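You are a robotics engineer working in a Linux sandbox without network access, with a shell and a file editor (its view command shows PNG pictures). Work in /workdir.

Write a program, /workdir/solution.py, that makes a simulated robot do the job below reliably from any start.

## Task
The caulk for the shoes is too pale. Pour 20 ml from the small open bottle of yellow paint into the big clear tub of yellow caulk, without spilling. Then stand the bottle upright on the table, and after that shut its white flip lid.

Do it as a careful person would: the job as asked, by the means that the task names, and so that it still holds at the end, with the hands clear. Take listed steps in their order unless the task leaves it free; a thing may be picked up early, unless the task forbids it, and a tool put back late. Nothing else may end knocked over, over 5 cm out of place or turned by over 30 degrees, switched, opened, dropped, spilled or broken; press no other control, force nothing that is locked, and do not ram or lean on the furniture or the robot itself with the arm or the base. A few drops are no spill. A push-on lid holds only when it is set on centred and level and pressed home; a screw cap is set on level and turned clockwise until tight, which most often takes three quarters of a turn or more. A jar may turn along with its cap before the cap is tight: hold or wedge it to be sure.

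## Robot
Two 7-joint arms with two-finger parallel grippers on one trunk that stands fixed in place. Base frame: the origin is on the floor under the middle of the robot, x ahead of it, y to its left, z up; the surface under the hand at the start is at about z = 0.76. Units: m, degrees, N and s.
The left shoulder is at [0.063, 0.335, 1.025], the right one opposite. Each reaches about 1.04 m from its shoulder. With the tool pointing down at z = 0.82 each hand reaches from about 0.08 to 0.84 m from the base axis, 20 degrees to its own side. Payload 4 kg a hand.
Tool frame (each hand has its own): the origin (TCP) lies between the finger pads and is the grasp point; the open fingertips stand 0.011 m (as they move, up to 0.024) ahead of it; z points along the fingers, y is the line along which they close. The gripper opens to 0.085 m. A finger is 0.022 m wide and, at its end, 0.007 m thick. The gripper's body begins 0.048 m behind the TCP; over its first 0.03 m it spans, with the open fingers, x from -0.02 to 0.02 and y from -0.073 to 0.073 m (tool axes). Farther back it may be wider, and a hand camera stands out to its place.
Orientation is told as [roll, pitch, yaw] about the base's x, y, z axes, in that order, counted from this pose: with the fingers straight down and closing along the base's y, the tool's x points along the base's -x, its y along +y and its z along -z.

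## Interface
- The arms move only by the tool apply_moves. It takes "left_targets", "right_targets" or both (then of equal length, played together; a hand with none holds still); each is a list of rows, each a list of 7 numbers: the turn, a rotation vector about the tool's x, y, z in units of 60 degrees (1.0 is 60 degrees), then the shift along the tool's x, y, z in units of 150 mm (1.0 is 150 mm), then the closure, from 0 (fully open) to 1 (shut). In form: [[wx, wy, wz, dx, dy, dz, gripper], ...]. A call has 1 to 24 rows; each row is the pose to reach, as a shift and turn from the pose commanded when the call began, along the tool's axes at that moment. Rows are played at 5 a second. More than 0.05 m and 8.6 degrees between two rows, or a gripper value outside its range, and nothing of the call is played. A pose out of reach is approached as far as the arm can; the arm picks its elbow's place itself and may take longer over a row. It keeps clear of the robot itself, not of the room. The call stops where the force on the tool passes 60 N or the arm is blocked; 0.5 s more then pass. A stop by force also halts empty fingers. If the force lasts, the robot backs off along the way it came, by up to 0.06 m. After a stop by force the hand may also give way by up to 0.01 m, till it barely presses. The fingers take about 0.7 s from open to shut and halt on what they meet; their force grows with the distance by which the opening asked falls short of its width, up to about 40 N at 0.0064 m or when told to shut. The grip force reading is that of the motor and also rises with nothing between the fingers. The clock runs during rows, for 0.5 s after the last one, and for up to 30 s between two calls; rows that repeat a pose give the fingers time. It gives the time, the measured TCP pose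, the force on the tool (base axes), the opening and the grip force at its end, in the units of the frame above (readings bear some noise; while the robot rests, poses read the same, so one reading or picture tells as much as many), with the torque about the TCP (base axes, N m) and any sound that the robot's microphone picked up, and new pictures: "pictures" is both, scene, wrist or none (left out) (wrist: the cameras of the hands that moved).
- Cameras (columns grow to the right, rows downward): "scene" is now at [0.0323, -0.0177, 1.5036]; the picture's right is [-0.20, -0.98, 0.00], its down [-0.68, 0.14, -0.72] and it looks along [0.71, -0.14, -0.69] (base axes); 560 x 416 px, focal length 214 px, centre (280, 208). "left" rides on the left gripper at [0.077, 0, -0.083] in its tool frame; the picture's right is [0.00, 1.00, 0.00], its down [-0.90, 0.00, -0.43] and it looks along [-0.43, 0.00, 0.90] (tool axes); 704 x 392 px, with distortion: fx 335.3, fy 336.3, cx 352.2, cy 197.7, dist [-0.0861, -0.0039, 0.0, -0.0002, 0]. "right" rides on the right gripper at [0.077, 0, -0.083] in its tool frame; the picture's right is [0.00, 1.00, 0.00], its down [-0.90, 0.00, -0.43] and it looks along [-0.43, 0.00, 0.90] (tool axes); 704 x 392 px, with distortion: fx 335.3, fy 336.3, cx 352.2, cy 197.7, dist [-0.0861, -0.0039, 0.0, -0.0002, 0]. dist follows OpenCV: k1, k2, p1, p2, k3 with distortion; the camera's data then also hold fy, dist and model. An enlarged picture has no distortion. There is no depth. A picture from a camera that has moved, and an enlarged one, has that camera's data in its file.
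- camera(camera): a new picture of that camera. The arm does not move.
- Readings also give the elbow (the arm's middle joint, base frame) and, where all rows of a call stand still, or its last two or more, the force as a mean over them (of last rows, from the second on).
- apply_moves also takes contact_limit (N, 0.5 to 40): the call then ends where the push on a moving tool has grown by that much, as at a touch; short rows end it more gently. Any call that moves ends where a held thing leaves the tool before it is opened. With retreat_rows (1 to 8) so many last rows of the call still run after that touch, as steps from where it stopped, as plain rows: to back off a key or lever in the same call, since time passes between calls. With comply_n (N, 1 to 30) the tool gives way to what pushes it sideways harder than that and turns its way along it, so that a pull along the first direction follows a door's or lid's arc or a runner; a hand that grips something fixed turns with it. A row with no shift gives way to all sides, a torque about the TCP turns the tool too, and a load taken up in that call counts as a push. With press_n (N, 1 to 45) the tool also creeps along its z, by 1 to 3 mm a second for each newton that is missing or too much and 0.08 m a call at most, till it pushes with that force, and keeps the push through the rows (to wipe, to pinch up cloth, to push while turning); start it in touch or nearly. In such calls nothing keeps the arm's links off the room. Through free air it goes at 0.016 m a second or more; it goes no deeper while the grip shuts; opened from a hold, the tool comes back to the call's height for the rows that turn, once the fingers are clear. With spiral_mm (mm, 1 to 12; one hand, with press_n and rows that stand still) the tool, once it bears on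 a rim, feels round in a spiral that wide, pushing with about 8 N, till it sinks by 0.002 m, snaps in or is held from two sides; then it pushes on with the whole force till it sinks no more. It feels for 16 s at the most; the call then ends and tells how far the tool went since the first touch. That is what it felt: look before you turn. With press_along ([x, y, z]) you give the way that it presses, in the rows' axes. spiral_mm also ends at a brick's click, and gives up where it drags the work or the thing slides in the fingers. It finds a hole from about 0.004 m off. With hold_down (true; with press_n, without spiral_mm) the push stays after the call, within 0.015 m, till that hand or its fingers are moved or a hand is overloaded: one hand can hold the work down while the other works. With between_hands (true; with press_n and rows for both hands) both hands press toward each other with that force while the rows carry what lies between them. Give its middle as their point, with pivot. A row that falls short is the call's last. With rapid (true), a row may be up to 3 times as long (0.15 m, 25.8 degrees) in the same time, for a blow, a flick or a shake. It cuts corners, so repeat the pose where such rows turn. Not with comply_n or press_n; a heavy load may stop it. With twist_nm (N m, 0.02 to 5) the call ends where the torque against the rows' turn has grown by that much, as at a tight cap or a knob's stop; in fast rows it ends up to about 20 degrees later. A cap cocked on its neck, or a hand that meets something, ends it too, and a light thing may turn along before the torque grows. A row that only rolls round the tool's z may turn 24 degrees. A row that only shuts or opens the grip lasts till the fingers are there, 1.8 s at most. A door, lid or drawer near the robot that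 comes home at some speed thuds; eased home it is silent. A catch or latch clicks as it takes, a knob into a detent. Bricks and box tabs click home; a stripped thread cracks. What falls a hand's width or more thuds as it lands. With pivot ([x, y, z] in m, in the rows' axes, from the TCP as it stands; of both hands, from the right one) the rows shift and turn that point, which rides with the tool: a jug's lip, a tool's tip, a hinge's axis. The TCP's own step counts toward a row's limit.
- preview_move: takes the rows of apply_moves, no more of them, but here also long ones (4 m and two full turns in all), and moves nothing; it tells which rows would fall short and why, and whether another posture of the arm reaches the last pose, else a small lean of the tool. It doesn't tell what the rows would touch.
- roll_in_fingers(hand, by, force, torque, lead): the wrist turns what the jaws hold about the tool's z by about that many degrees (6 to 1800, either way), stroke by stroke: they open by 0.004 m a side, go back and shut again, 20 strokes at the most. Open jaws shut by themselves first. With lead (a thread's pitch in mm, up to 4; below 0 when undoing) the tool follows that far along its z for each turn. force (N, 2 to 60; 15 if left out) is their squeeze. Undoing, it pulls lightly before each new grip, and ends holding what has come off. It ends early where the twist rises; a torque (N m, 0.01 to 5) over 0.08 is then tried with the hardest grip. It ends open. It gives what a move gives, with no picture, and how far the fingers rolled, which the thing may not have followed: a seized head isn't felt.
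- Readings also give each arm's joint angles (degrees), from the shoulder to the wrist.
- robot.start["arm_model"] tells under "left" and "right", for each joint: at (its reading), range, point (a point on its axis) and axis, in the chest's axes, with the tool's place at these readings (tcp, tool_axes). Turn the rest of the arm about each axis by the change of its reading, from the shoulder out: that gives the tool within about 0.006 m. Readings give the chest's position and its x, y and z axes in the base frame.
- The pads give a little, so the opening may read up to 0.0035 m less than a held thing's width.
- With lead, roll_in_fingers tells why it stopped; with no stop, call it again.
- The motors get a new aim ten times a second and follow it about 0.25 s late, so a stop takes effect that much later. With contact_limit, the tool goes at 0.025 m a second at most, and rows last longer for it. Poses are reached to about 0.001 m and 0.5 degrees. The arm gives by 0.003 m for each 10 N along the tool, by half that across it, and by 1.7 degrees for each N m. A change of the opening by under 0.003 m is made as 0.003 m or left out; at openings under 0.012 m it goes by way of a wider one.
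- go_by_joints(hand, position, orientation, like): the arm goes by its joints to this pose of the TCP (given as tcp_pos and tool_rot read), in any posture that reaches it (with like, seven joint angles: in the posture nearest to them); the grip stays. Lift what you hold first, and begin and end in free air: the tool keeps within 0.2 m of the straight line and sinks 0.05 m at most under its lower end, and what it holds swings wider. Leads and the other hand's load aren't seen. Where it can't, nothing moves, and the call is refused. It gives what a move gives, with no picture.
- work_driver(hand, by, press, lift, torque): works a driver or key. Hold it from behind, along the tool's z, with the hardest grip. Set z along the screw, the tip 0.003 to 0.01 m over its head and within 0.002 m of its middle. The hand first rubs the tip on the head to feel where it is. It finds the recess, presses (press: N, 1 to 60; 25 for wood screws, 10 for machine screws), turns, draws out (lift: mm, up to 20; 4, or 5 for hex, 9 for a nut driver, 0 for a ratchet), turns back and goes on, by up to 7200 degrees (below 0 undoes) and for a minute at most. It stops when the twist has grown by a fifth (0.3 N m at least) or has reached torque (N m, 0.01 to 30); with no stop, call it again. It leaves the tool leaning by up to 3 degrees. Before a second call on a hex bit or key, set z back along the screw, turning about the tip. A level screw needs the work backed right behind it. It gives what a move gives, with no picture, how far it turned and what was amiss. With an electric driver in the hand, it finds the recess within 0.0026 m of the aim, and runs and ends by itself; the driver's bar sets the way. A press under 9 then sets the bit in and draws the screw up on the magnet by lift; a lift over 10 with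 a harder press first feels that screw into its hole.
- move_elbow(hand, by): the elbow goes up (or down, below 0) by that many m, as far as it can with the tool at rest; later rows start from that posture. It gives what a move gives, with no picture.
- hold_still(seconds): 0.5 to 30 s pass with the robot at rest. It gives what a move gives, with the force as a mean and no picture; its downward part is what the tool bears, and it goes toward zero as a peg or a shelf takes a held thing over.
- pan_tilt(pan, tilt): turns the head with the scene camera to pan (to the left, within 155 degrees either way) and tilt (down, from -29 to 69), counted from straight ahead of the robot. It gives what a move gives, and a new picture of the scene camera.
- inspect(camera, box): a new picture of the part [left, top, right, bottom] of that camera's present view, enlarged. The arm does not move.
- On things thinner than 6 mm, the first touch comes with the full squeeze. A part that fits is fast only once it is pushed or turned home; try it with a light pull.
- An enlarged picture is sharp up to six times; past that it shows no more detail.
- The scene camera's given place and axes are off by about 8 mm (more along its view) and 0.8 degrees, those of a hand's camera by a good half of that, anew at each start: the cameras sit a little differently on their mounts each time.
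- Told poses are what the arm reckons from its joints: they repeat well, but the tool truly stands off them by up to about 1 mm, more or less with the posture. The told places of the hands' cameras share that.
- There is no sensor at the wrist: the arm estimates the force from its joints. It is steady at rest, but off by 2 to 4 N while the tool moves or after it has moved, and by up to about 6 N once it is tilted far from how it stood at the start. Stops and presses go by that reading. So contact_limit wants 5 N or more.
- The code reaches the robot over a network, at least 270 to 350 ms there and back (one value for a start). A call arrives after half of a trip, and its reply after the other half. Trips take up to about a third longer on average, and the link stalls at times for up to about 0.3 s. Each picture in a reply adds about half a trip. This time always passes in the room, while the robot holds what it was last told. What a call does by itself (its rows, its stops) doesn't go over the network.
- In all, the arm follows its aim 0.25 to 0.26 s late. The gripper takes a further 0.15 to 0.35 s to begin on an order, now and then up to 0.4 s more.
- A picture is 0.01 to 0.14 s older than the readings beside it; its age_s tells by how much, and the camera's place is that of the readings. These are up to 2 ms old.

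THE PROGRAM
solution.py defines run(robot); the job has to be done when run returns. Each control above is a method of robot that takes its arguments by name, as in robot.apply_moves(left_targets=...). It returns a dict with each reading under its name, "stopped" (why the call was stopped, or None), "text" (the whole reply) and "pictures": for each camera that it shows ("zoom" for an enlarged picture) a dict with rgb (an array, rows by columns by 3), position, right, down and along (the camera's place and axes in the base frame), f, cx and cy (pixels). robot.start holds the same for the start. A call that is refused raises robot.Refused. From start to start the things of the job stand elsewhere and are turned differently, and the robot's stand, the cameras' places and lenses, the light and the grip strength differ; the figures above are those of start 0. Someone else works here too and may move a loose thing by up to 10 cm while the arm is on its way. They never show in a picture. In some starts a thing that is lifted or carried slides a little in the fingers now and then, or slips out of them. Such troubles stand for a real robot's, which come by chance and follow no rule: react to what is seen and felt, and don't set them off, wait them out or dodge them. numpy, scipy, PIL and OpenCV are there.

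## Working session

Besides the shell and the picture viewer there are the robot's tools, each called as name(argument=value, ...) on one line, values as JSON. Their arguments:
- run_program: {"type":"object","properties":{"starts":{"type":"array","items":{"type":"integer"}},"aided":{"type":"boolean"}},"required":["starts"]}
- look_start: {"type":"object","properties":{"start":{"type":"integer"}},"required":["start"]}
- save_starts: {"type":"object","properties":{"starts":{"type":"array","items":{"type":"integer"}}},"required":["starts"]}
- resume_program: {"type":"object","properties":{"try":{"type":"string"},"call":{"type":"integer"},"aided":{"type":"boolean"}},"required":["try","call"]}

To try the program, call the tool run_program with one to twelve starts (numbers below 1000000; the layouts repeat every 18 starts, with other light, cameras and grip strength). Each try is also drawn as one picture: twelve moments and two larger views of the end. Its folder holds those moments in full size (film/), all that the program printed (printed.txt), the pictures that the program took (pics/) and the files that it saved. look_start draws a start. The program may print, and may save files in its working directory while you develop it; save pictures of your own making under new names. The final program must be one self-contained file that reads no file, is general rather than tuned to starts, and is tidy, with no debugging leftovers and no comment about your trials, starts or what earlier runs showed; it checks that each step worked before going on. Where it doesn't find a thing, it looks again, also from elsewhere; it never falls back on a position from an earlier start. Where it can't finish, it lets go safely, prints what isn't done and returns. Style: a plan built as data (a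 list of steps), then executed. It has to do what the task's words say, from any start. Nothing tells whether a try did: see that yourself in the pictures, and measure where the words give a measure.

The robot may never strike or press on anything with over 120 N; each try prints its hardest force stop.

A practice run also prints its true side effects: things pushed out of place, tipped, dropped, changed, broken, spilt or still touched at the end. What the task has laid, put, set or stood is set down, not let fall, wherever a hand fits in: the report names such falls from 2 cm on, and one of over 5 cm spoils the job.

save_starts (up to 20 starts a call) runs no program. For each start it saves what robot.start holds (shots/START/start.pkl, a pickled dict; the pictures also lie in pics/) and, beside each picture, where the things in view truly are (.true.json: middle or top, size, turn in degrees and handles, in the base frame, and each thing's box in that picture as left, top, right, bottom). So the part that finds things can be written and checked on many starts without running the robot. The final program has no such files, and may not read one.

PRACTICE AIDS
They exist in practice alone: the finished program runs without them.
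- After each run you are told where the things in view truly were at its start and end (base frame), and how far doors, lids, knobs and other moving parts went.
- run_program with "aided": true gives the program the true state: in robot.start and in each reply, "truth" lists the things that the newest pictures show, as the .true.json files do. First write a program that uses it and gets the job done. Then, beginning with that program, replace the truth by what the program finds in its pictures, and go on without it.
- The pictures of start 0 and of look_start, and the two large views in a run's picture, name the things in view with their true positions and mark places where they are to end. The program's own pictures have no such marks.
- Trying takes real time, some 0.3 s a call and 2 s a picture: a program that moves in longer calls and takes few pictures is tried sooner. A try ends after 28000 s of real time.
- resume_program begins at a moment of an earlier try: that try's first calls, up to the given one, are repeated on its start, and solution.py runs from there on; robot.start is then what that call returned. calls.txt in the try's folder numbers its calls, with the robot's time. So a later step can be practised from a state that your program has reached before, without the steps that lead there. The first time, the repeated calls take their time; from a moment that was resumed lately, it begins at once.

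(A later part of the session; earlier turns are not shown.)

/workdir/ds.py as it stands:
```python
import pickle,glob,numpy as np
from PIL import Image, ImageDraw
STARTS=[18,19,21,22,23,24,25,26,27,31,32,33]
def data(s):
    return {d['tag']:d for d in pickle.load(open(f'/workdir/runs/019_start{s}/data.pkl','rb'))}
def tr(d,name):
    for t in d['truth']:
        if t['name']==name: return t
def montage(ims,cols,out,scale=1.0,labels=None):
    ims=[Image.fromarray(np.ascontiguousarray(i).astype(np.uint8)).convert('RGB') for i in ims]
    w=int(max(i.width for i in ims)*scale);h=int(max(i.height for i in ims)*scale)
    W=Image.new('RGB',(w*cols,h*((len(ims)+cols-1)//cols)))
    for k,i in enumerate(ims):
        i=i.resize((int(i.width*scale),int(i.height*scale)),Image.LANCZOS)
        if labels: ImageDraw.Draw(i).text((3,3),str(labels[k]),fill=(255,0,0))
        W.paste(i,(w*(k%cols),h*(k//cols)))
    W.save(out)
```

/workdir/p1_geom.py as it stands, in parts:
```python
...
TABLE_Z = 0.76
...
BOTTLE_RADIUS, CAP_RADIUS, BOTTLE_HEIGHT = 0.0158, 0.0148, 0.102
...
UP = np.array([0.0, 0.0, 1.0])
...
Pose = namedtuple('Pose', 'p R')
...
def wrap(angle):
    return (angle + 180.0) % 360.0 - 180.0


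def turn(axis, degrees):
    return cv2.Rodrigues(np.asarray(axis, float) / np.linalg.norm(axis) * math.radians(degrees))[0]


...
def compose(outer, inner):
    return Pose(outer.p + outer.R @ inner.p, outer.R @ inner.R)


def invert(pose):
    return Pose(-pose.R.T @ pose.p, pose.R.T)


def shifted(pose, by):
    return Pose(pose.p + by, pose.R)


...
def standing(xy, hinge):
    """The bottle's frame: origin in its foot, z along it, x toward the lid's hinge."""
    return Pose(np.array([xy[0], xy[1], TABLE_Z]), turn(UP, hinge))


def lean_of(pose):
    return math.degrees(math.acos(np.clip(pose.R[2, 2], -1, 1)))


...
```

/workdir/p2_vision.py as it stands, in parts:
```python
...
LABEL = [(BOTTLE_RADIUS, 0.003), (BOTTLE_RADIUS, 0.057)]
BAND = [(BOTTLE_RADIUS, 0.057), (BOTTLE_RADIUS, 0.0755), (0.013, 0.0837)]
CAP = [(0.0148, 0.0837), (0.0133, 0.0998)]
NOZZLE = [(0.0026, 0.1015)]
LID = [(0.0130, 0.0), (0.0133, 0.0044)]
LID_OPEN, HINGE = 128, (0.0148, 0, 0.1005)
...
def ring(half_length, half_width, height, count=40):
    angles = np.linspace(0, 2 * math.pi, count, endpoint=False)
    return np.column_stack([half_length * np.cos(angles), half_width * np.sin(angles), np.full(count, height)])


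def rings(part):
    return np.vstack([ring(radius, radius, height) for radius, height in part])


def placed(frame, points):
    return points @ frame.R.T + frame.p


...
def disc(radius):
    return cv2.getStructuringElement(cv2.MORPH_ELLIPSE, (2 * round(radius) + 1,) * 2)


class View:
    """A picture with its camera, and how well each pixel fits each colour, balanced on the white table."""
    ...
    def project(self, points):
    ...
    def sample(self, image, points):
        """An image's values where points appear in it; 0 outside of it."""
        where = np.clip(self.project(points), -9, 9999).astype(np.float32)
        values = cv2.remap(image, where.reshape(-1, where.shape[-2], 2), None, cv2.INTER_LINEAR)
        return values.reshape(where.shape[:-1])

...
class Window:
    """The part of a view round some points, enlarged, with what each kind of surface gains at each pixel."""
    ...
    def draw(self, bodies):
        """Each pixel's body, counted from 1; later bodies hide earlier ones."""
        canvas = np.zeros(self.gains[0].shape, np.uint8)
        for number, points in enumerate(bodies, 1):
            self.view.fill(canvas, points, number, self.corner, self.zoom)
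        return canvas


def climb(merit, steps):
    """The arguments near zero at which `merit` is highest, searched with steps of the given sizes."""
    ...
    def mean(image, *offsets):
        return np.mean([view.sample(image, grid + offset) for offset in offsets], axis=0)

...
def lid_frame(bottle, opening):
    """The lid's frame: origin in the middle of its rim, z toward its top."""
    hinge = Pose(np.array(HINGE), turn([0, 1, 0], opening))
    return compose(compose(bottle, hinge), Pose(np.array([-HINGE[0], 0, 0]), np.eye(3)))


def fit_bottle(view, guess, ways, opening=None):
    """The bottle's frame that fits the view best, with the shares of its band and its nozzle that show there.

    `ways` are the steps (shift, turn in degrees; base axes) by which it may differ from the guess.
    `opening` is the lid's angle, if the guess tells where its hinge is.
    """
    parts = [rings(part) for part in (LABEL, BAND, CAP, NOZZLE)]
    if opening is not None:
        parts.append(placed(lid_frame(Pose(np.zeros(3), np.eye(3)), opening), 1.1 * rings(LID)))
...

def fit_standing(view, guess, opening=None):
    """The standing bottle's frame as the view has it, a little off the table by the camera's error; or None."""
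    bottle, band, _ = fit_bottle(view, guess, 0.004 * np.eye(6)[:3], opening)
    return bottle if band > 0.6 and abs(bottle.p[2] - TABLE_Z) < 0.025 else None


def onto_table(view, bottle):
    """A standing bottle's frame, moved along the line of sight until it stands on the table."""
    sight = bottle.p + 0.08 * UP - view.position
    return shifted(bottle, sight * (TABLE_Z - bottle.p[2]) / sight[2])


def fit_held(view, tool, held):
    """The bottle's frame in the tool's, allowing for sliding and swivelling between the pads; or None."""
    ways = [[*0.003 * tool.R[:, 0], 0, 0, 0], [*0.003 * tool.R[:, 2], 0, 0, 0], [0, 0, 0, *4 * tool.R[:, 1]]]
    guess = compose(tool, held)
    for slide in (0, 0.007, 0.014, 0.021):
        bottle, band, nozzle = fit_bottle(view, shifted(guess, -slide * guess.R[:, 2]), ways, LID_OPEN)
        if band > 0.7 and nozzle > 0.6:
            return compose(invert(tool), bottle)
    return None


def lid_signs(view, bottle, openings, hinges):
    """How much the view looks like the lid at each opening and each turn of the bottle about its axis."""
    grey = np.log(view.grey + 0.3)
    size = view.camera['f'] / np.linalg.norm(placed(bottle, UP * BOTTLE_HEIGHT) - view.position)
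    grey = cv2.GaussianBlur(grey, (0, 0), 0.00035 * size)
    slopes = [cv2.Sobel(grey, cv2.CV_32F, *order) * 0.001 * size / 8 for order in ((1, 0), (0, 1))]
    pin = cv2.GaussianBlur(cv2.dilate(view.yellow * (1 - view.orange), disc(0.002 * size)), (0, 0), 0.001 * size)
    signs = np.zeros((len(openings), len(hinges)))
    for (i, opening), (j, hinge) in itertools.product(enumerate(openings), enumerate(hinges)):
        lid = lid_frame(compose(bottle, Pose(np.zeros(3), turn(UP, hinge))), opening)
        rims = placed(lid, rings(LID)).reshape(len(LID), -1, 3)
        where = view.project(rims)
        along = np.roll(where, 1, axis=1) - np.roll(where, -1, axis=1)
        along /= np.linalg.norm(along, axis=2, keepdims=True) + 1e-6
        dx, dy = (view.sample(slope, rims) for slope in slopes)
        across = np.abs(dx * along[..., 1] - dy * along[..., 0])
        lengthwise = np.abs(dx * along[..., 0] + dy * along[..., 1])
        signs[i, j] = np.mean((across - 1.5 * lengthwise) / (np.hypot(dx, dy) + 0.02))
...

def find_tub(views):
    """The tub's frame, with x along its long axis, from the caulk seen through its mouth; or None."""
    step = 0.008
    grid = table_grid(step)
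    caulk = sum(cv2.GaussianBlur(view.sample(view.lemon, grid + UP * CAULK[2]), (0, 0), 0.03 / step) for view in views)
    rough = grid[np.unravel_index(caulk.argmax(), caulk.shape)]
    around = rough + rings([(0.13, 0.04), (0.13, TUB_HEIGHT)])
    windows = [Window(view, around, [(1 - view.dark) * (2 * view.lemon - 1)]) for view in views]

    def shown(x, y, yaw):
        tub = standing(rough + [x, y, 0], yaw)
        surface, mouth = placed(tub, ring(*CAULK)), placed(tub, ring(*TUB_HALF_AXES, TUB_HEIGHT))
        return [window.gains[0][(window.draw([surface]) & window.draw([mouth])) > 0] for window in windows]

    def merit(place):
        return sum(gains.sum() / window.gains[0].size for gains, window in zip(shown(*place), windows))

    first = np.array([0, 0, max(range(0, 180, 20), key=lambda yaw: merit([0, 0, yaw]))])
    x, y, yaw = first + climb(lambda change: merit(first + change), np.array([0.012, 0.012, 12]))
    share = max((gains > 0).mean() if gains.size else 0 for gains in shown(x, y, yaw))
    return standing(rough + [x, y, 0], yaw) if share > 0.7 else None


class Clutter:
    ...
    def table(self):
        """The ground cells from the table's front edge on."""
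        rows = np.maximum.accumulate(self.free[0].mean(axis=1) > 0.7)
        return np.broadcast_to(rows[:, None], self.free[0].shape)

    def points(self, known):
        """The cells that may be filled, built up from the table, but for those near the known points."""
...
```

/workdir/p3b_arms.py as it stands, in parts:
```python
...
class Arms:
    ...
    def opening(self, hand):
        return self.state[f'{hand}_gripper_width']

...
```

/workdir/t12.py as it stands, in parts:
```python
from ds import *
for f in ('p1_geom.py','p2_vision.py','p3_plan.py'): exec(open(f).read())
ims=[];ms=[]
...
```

View /workdir/pics/m1.png

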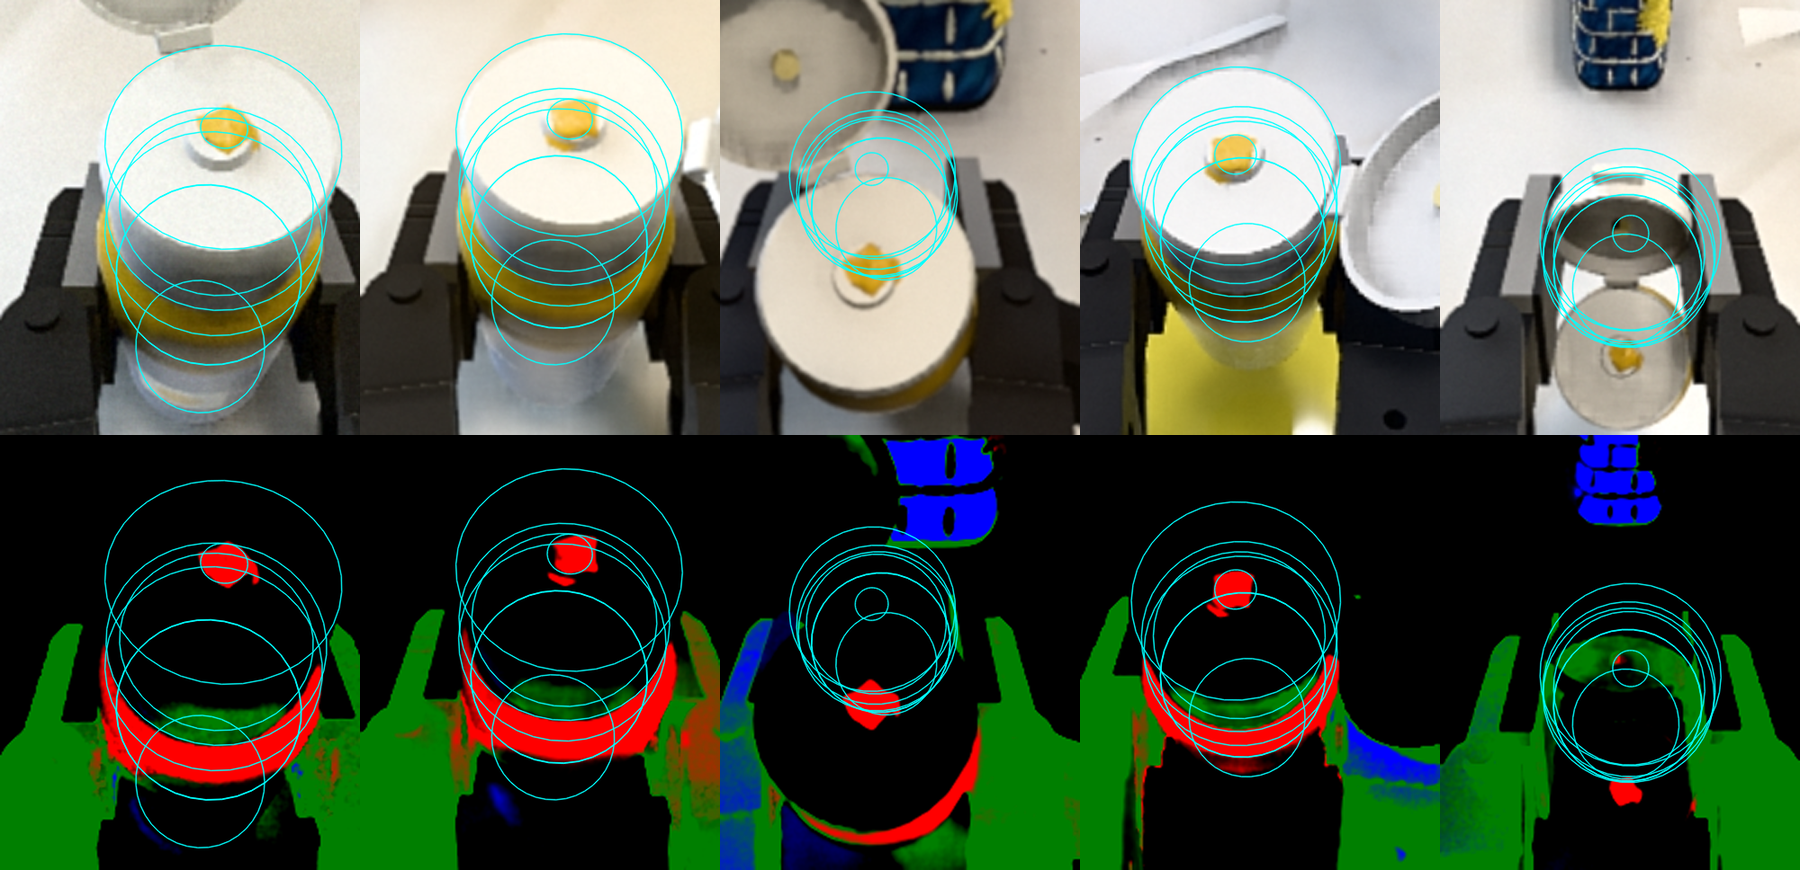

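```bash
cd /workdir; python3 - <<'EOF'
s=open('p2_vision.py').read()
a=s.index('def fit_bottle('); b=s.index('def find_tub(')
s=s[:a]+'''def fit_standing(view, guess, opening=None):
    """The standing bottle's frame as the view has it, a little off the table by the camera's error; or None.

    `opening` is the lid's angle, if the guess tells where its hinge is.
    """
    parts = [placed(guess, rings(part)) for part in (LABEL, BAND, CAP, NOZZLE)]
    if opening is not None:
        parts.append(placed(lid_frame(guess, opening), 1.1 * rings(LID)))
    seen = 1 - view.dark
    gains = [0.3 * seen * (2 * view.blue - 0.7), seen * (2 * view.orange - 1), 0 * seen, 4 * (2 * view.yellow - 1)]
    window = Window(view, placed(guess, rings([(0.035, -0.01), (0.03, 0.115)])), gains)

    def shown(shift):
        drawn = window.draw([part + shift for part in parts])
        return [gain[drawn == number] for number, gain in enumerate(window.gains, 1)]

    shift = climb(lambda shift: sum(gain.sum() for gain in shown(shift)), np.full(3, 0.004))
    band = shown(shift)[1]
    fits = (band > 0).sum() > 0.6 * max(50, (np.abs(band) > 0.1).sum()) and abs(guess.p[2] + shift[2] - TABLE_Z) < 0.025
    return shifted(guess, shift) if fits else None


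def onto_table(view, bottle):
    """A standing bottle's frame, moved along the line of sight until it stands on the table."""
    sight = bottle.p + 0.08 * UP - view.position
    return shifted(bottle, sight * (TABLE_Z - bottle.p[2]) / sight[2])


class Edges:
    """The faint outlines of the white cap and lid in a view."""

    def __init__(self, view, bottle):
        self.view = view
        mm = 0.001 * view.camera['f'] / np.linalg.norm(placed(bottle, UP * BOTTLE_HEIGHT) - view.position)
        grey = cv2.GaussianBlur(np.log(view.grey + 0.3), (0, 0), 0.35 * mm)
        self.slopes = [cv2.Sobel(grey, cv2.CV_32F, *order) * mm / 8 for order in ((1, 0), (0, 1))]
        self.pin = cv2.GaussianBlur(cv2.dilate(view.yellow * (1 - view.orange), disc(2 * mm)), (0, 0), mm)

    def along(self, frames, part):
        """For each frame, how well the part's rings lie on edges that run their way."""
        circles = np.array([placed(frame, rings(part)) for frame in frames]).reshape(len(frames), len(part), -1, 3)
        where = self.view.project(circles)
        way = np.roll(where, 1, axis=2) - np.roll(where, -1, axis=2)
        way /= np.linalg.norm(way, axis=3, keepdims=True) + 1e-6
        dx, dy = (self.view.sample(slope, circles) for slope in self.slopes)
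        across, lengthwise = np.abs(dx * way[..., 1] - dy * way[..., 0]), np.abs(dx * way[..., 0] + dy * way[..., 1])
        return ((across - 1.5 * lengthwise) / (np.hypot(dx, dy) + 0.02)).mean(axis=(1, 2))

    def lid(self, bottles, opening=LID_OPEN):
        """For each frame of the bottle, how much the view looks like its lid at that opening."""
        lid = lid_frame(Pose(np.zeros(3), np.eye(3)), opening)
        lids = [compose(bottle, lid) for bottle in bottles]
        return self.along(lids, LID) + 0.15 * self.view.sample(self.pin, np.array([lid.p for lid in lids]))


def find_hinge(view, bottle):
    """The bottle's frame turned toward the open lid's hinge, or None if no lid stands out."""
    angles = np.arange(0, 360, 3)
    frames = [Pose(bottle.p, turn(UP, angle)) for angle in angles]
    signs = Edges(view, bottle).lid(frames)
    best = signs.argmax()
    others = signs[np.abs(wrap(angles - angles[best])) > 30]
    return frames[best] if signs[best] > max(0.1, others.max() + 0.05) else None


def nozzle_signs(view, points):
    """How much the view looks like the spot of paint on the white cap at each of the points."""
    near = points[:, None] + ring(0.001, 0.001, 0, 8)
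    around = points[:, None] + ring(0.008, 0.008, -0.002, 16)
    return view.sample(view.orange, near).mean(axis=1) * view.sample(view.pale, around).mean(axis=1) ** 2


def fit_held(view, tool, guess):
    """The frame of the bottle between the pads, where it may have slid and swivelled from the guess; or None."""
    top = UP * NOZZLE[0][1]
    sight = placed(guess, top) - view.position
    sights = np.array([turn(tool.R[:, 1], angle) @ sight for angle in np.arange(-30, 30, 0.25)])
    signs = cv2.GaussianBlur(nozzle_signs(view, view.position + sights), (1, 0), 0, sigmaY=4).ravel()
    if signs.max() < 0.3:
        return None
    sight = sights[signs.argmax()]
    edges = Edges(view, guess)

    def frame(farther, swivel, aside):
        axes = turn(tool.R[:, 1], swivel) @ guess.R
        return Pose(view.position + turn(tool.R[:, 1], aside) @ sight * (1 + farther) - axes @ top, axes)

    def merits(changes):
        frames = [frame(*change) for change in changes]
        return edges.along(frames, CAP[1:]) + edges.lid(frames)

    changes = np.array(list(itertools.product(np.arange(-0.2, 0.8, 0.025), range(-24, 25, 3), (-0.6, 0, 0.6))))
    first = changes[merits(changes).argmax()]
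    best = first + climb(lambda change: merits([first + change])[0], np.array([0.02, 2, 0.3]))
    print('m %.2f %.2f' % (signs.max(), merits([best])[0]), end=' ')
    return frame(*best)


'''+s[b:]
open('p2_vision.py','w').write(s)
EOF
cat > t11.py <<'EOF'
from ds import *
import time
for f in ('p1_geom.py','p2_vision.py','p3_plan.py'): exec(open(f).read())
for s in STARTS:
    D=data(s); d=D['reshut']; b=tr(d,'paint bottle'); tool=Pose(*d['left']); v=View(d['pic'])
    g=standing(b['centre'],b['yaw']+90)
    f=fit_standing(v,g,128)
    f0=fit_held(v,tool,f); held0=compose(invert(tool),g); h0=compose(invert(tool),f0)
    o=f"{s} lean0 {lean_of(f0):.0f}"
    for k in ('lifted','over','back','trouble'):
        if k not in D: continue
        d=D[k]; b=tr(d,'paint bottle'); tool=Pose(*d['left']); t0=time.time()
        h=fit_held(View(d['pic']),tool,compose(tool,h0))
        if h is None: o+=f' |{k} None'; continue
        w=compose(compose(h,invert(h0)),held0); e=placed(w,UP*0.051)-b['centre']
        o+=f" |{k} {(e*1000).round().astype(int)} {lean_of(w):.0f}/{b['tilt']}"
    print('\n    ',o,'%.2f'%(time.time()-t0))
EOF
python3 t11.py
```

```text
m 0.86 0.78 m 0.75 0.83 m 0.88 0.82 m 0.86 0.67 
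     18 lean0 1 |lifted [0 0 0] 0/0 |over [1 1 0] 1/0 |back [ 2 -1  0] 1/0 0.23
m 0.66 1.04 m 0.85 1.23 m 0.57 1.00 m 0.89 1.15 
     19 lean0 2 |lifted [ 0 -1  0] 1/0 |over [0 1 1] 1/0 |back [0 0 0] 0/0 0.22
m 0.79 1.26 m 0.83 1.02 m 0.87 1.29 m 0.88 1.29 
     21 lean0 0 |lifted [-1 -2 -2] 5/3 |over [ 0 -1 -1] 7/6 |back [-1  1  0] 6/6 0.22
m 0.91 1.36 m 0.73 1.18 m 0.74 1.07 m 0.71 1.47 
     22 lean0 0 |lifted [0 0 0] 0/0 |over [ 0 -7 -2] 7/0 |back [ 1 -1  0] 0/0 0.23
m 0.88 1.19 m 0.85 1.17 m 0.81 1.22 m 0.86 1.06 
     23 lean0 1 |lifted [ 0 -2 -1] 1/0 |over [ 0 -2 -1] 2/0 |back [1 0 1] 0/0 0.22
m 0.39 0.93 
     24 lean0 6 |lifted None |over None |trouble None 0.01
m 0.90 1.38 m 0.91 1.27 m 0.90 1.31 m 0.87 1.42 
     25 lean0 2 |lifted [0 6 3] 5/0 |over [0 0 0] 0/0 |back [ 0 -3 -1] 2/0 0.22
m 0.85 1.37 m 0.87 1.40 m 0.88 1.24 m 0.90 1.42 
     26 lean0 3 |lifted [-1  2  1] 0/1 |over [0 5 2] 2/4 |back [ 0  3 -1] 10/9 0.22
m 0.86 0.89 m 0.83 1.06 m 0.87 0.81 m 0.86 0.86 
     27 lean0 2 |lifted [-2  2  1] 2/0 |over [0 0 1] 1/0 |back [ 1  1 -1] 0/0 0.22
m 0.88 1.13 m 0.85 1.18 m 0.85 1.14 m 0.90 1.14 
     31 lean0 1 |lifted [ 1 -2  0] 1/0 |over [ 0 -1  0] 1/1 |back [0 1 0] 1/0 0.23Traceback (most recent call last):
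  File "/workdir/t11.py", line 8, in <module>
    f0=fit_held(v,tool,f); held0=compose(invert(tool),g); h0=compose(invert(tool),f0)
                                                             ~~~~~~~^^^^^^^^^^^^^^^^^
  File "<string>", line 65, in compose
AttributeError: 'NoneType' object has no attribute 'p'
```

```bash
cd /workdir; python3 - <<'EOF'
s=open('p2_vision.py').read()
s=s.replace("near = points[:, None] + ring(0.001, 0.001, 0, 8)","near = points[:, None] + ring(0.0016, 0.0016, 0, 8)")
s=s.replace("return view.sample(view.orange, near).mean(axis=1) * view.sample(view.pale, around).mean(axis=1) ** 2","paint = view.sample(0.7 * view.yellow + 0.3 * view.orange, near).mean(axis=1)\n    return paint * view.sample(view.pale, around).mean(axis=1) ** 2")
s=s.replace("if signs.max() < 0.3:","if signs.max() < 0.15:")
s=s.replace('''    first = changes[merits(changes).argmax()]
    best = first + climb(lambda change: merits([first + change])[0], np.array([0.02, 2, 0.3]))
''','''    peaks = np.array([first + climb(lambda change: merits([first + change])[0], np.array([0.02, 2, 0.3]))
                      for first in changes[np.argsort(-merits(changes))[:6]]])
    best = peaks[merits(peaks).argmax()]
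''')
open('p2_vision.py','w').write(s)
EOF
python3 t11.py
```

```text
m 0.82 0.78 m 0.75 0.83 m 0.79 0.82 m 0.81 0.68 
     18 lean0 1 |lifted [0 0 0] 0/0 |over [1 1 0] 0/0 |back [ 1 -1  0] 1/0 0.40
m 0.79 1.04 m 0.83 1.23 m 0.75 1.00 m 0.85 1.15 
     19 lean0 2 |lifted [ 0 -1  0] 1/0 |over [0 1 1] 1/0 |back [0 0 0] 0/0 0.39
m 0.78 1.26 m 0.65 1.02 m 0.83 1.31 m 0.84 1.30 
     21 lean0 0 |lifted [-1 -1 -2] 5/3 |over [ 0  1 -1] 5/6 |back [-1  2  0] 4/6 0.39
m 0.87 1.36 m 0.78 1.19 m 0.77 1.09 m 0.78 1.47 
     22 lean0 1 |lifted [ 1 -2 -1] 2/0 |over [0 2 0] 1/0 |back [ 1 -1  0] 1/0 0.41
m 0.84 1.21 m 0.80 1.16 m 0.77 1.22 m 0.76 1.06 
     23 lean0 3 |lifted [0 1 1] 1/0 |over [0 1 0] 0/0 |back [1 2 2] 2/0 0.40
m 0.70 0.94 m 0.20 0.15 
     24 lean0 2 |lifted [ 4 -9  1] 28/13 |over None |trouble None 0.01
m 0.82 1.38 m 0.82 1.27 m 0.82 1.31 m 0.80 1.42 
     25 lean0 2 |lifted [0 6 3] 5/0 |over [0 0 0] 0/0 |back [ 0 -2 -1] 1/0 0.39
m 0.77 1.37 m 0.80 1.40 m 0.80 1.25 m 0.83 1.42 
     26 lean0 3 |lifted [-1  2  1] 0/1 |over [0 5 2] 2/4 |back [-3  8  0] 3/9 0.39
m 0.81 0.90 m 0.73 1.06 m 0.80 0.83 m 0.80 0.87 
     27 lean0 3 |lifted [-2  3  1] 3/0 |over [0 2 2] 1/0 |back [ 1  0 -1] 1/0 0.40
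m 0.86 1.14 m 0.78 1.18 m 0.77 1.14 m 0.85 1.15 
     31 lean0 2 |lifted [ 1 -2 -1] 1/0 |over [0 1 1] 0/1 |back [-1  3  1] 2/0 0.38
m 0.60 0.57 m 0.73 0.83 m 0.77 0.97 m 0.67 0.58 
     32 lean0 4 |lifted [0 1 1] 0/0 |over [0 3 2] 3/0 |back [1 1 0] 1/0 0.40
m 0.82 1.09 m 0.81 1.11 m 0.79 0.82 m 0.80 1.14 
     33 lean0 6 |lifted [0 3 1] 3/0 |over [0 8 4] 7/0 |back [0 1 1] 1/0 0.39
```

```bash
cd /workdir; cp p2_vision.py /tmp/p2.bak; python3 - <<'EOF'
s=open('p2_vision.py').read()
s=s.replace('''        return edges.along(frames, CAP[1:]) + edges.lid(frames)
''','''        shoulder, cap = (view.sample(view.orange, np.array([placed(frame, rings([part])) for frame in frames]))
                         for part in ((0.0155, 0.079), (0.0146, 0.0862)))
        return edges.along(frames, CAP[1:]) + edges.lid(frames) + 1.5 * (shoulder - cap).mean(axis=1)
''')
s=s.replace("    print('m %.2f %.2f' % (signs.max(), merits([best])[0]), end=' ')\n","")
open('p2_vision.py','w').write(s)
EOF
python3 t11.py | grep -v '^$'
```

```text
     18 lean0 1 |lifted [0 1 0] 1/0 |over [ 1 -2  0] 1/0 |back [ 1 -1  0] 1/0 0.51
     19 lean0 3 |lifted [0 0 0] 0/0 |over [0 0 1] 1/0 |back [0 0 0] 0/0 0.49
     21 lean0 1 |lifted [-1  1 -2] 2/3 |over [ 0  0 -1] 7/6 |back [-1  2  0] 5/6 0.50
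     22 lean0 0 |lifted [ 0 -1 -1] 1/0 |over [0 0 0] 0/0 |back [ 1 -2  0] 1/0 0.48
     23 lean0 3 |lifted [0 0 0] 0/0 |over [0 0 0] 1/0 |back [1 0 2] 0/0 0.51
     24 lean0 2 |lifted [ 4 -9  2] 28/13 |over None |trouble None 0.01
     25 lean0 1 |lifted [-1  1  1] 0/0 |over [ 0 -1 -1] 1/0 |back [ 0 -1 -1] 0/0 0.50
     26 lean0 2 |lifted [0 1 0] 1/1 |over [0 1 0] 5/4 |back [-1  3 -2] 9/9 0.52
     27 lean0 2 |lifted [ 0 -1 -1] 1/0 |over [ 0 -1  0] 2/0 |back [ 1  1 -1] 0/0 0.52
     31 lean0 2 |lifted [ 1 -1 -1] 0/0 |over [0 0 0] 0/1 |back [0 1 0] 0/0 0.53
     32 lean0 2 |lifted [ 1  0 -1] 0/0 |over [ 0 -3 -2] 1/0 |back [ 1 -1 -2] 0/0 0.51
     33 lean0 2 |lifted [ 0 -1 -1] 1/0 |over [ 0 -1 -2] 1/0 |back [ 1 -2 -1] 3/0 0.50
```

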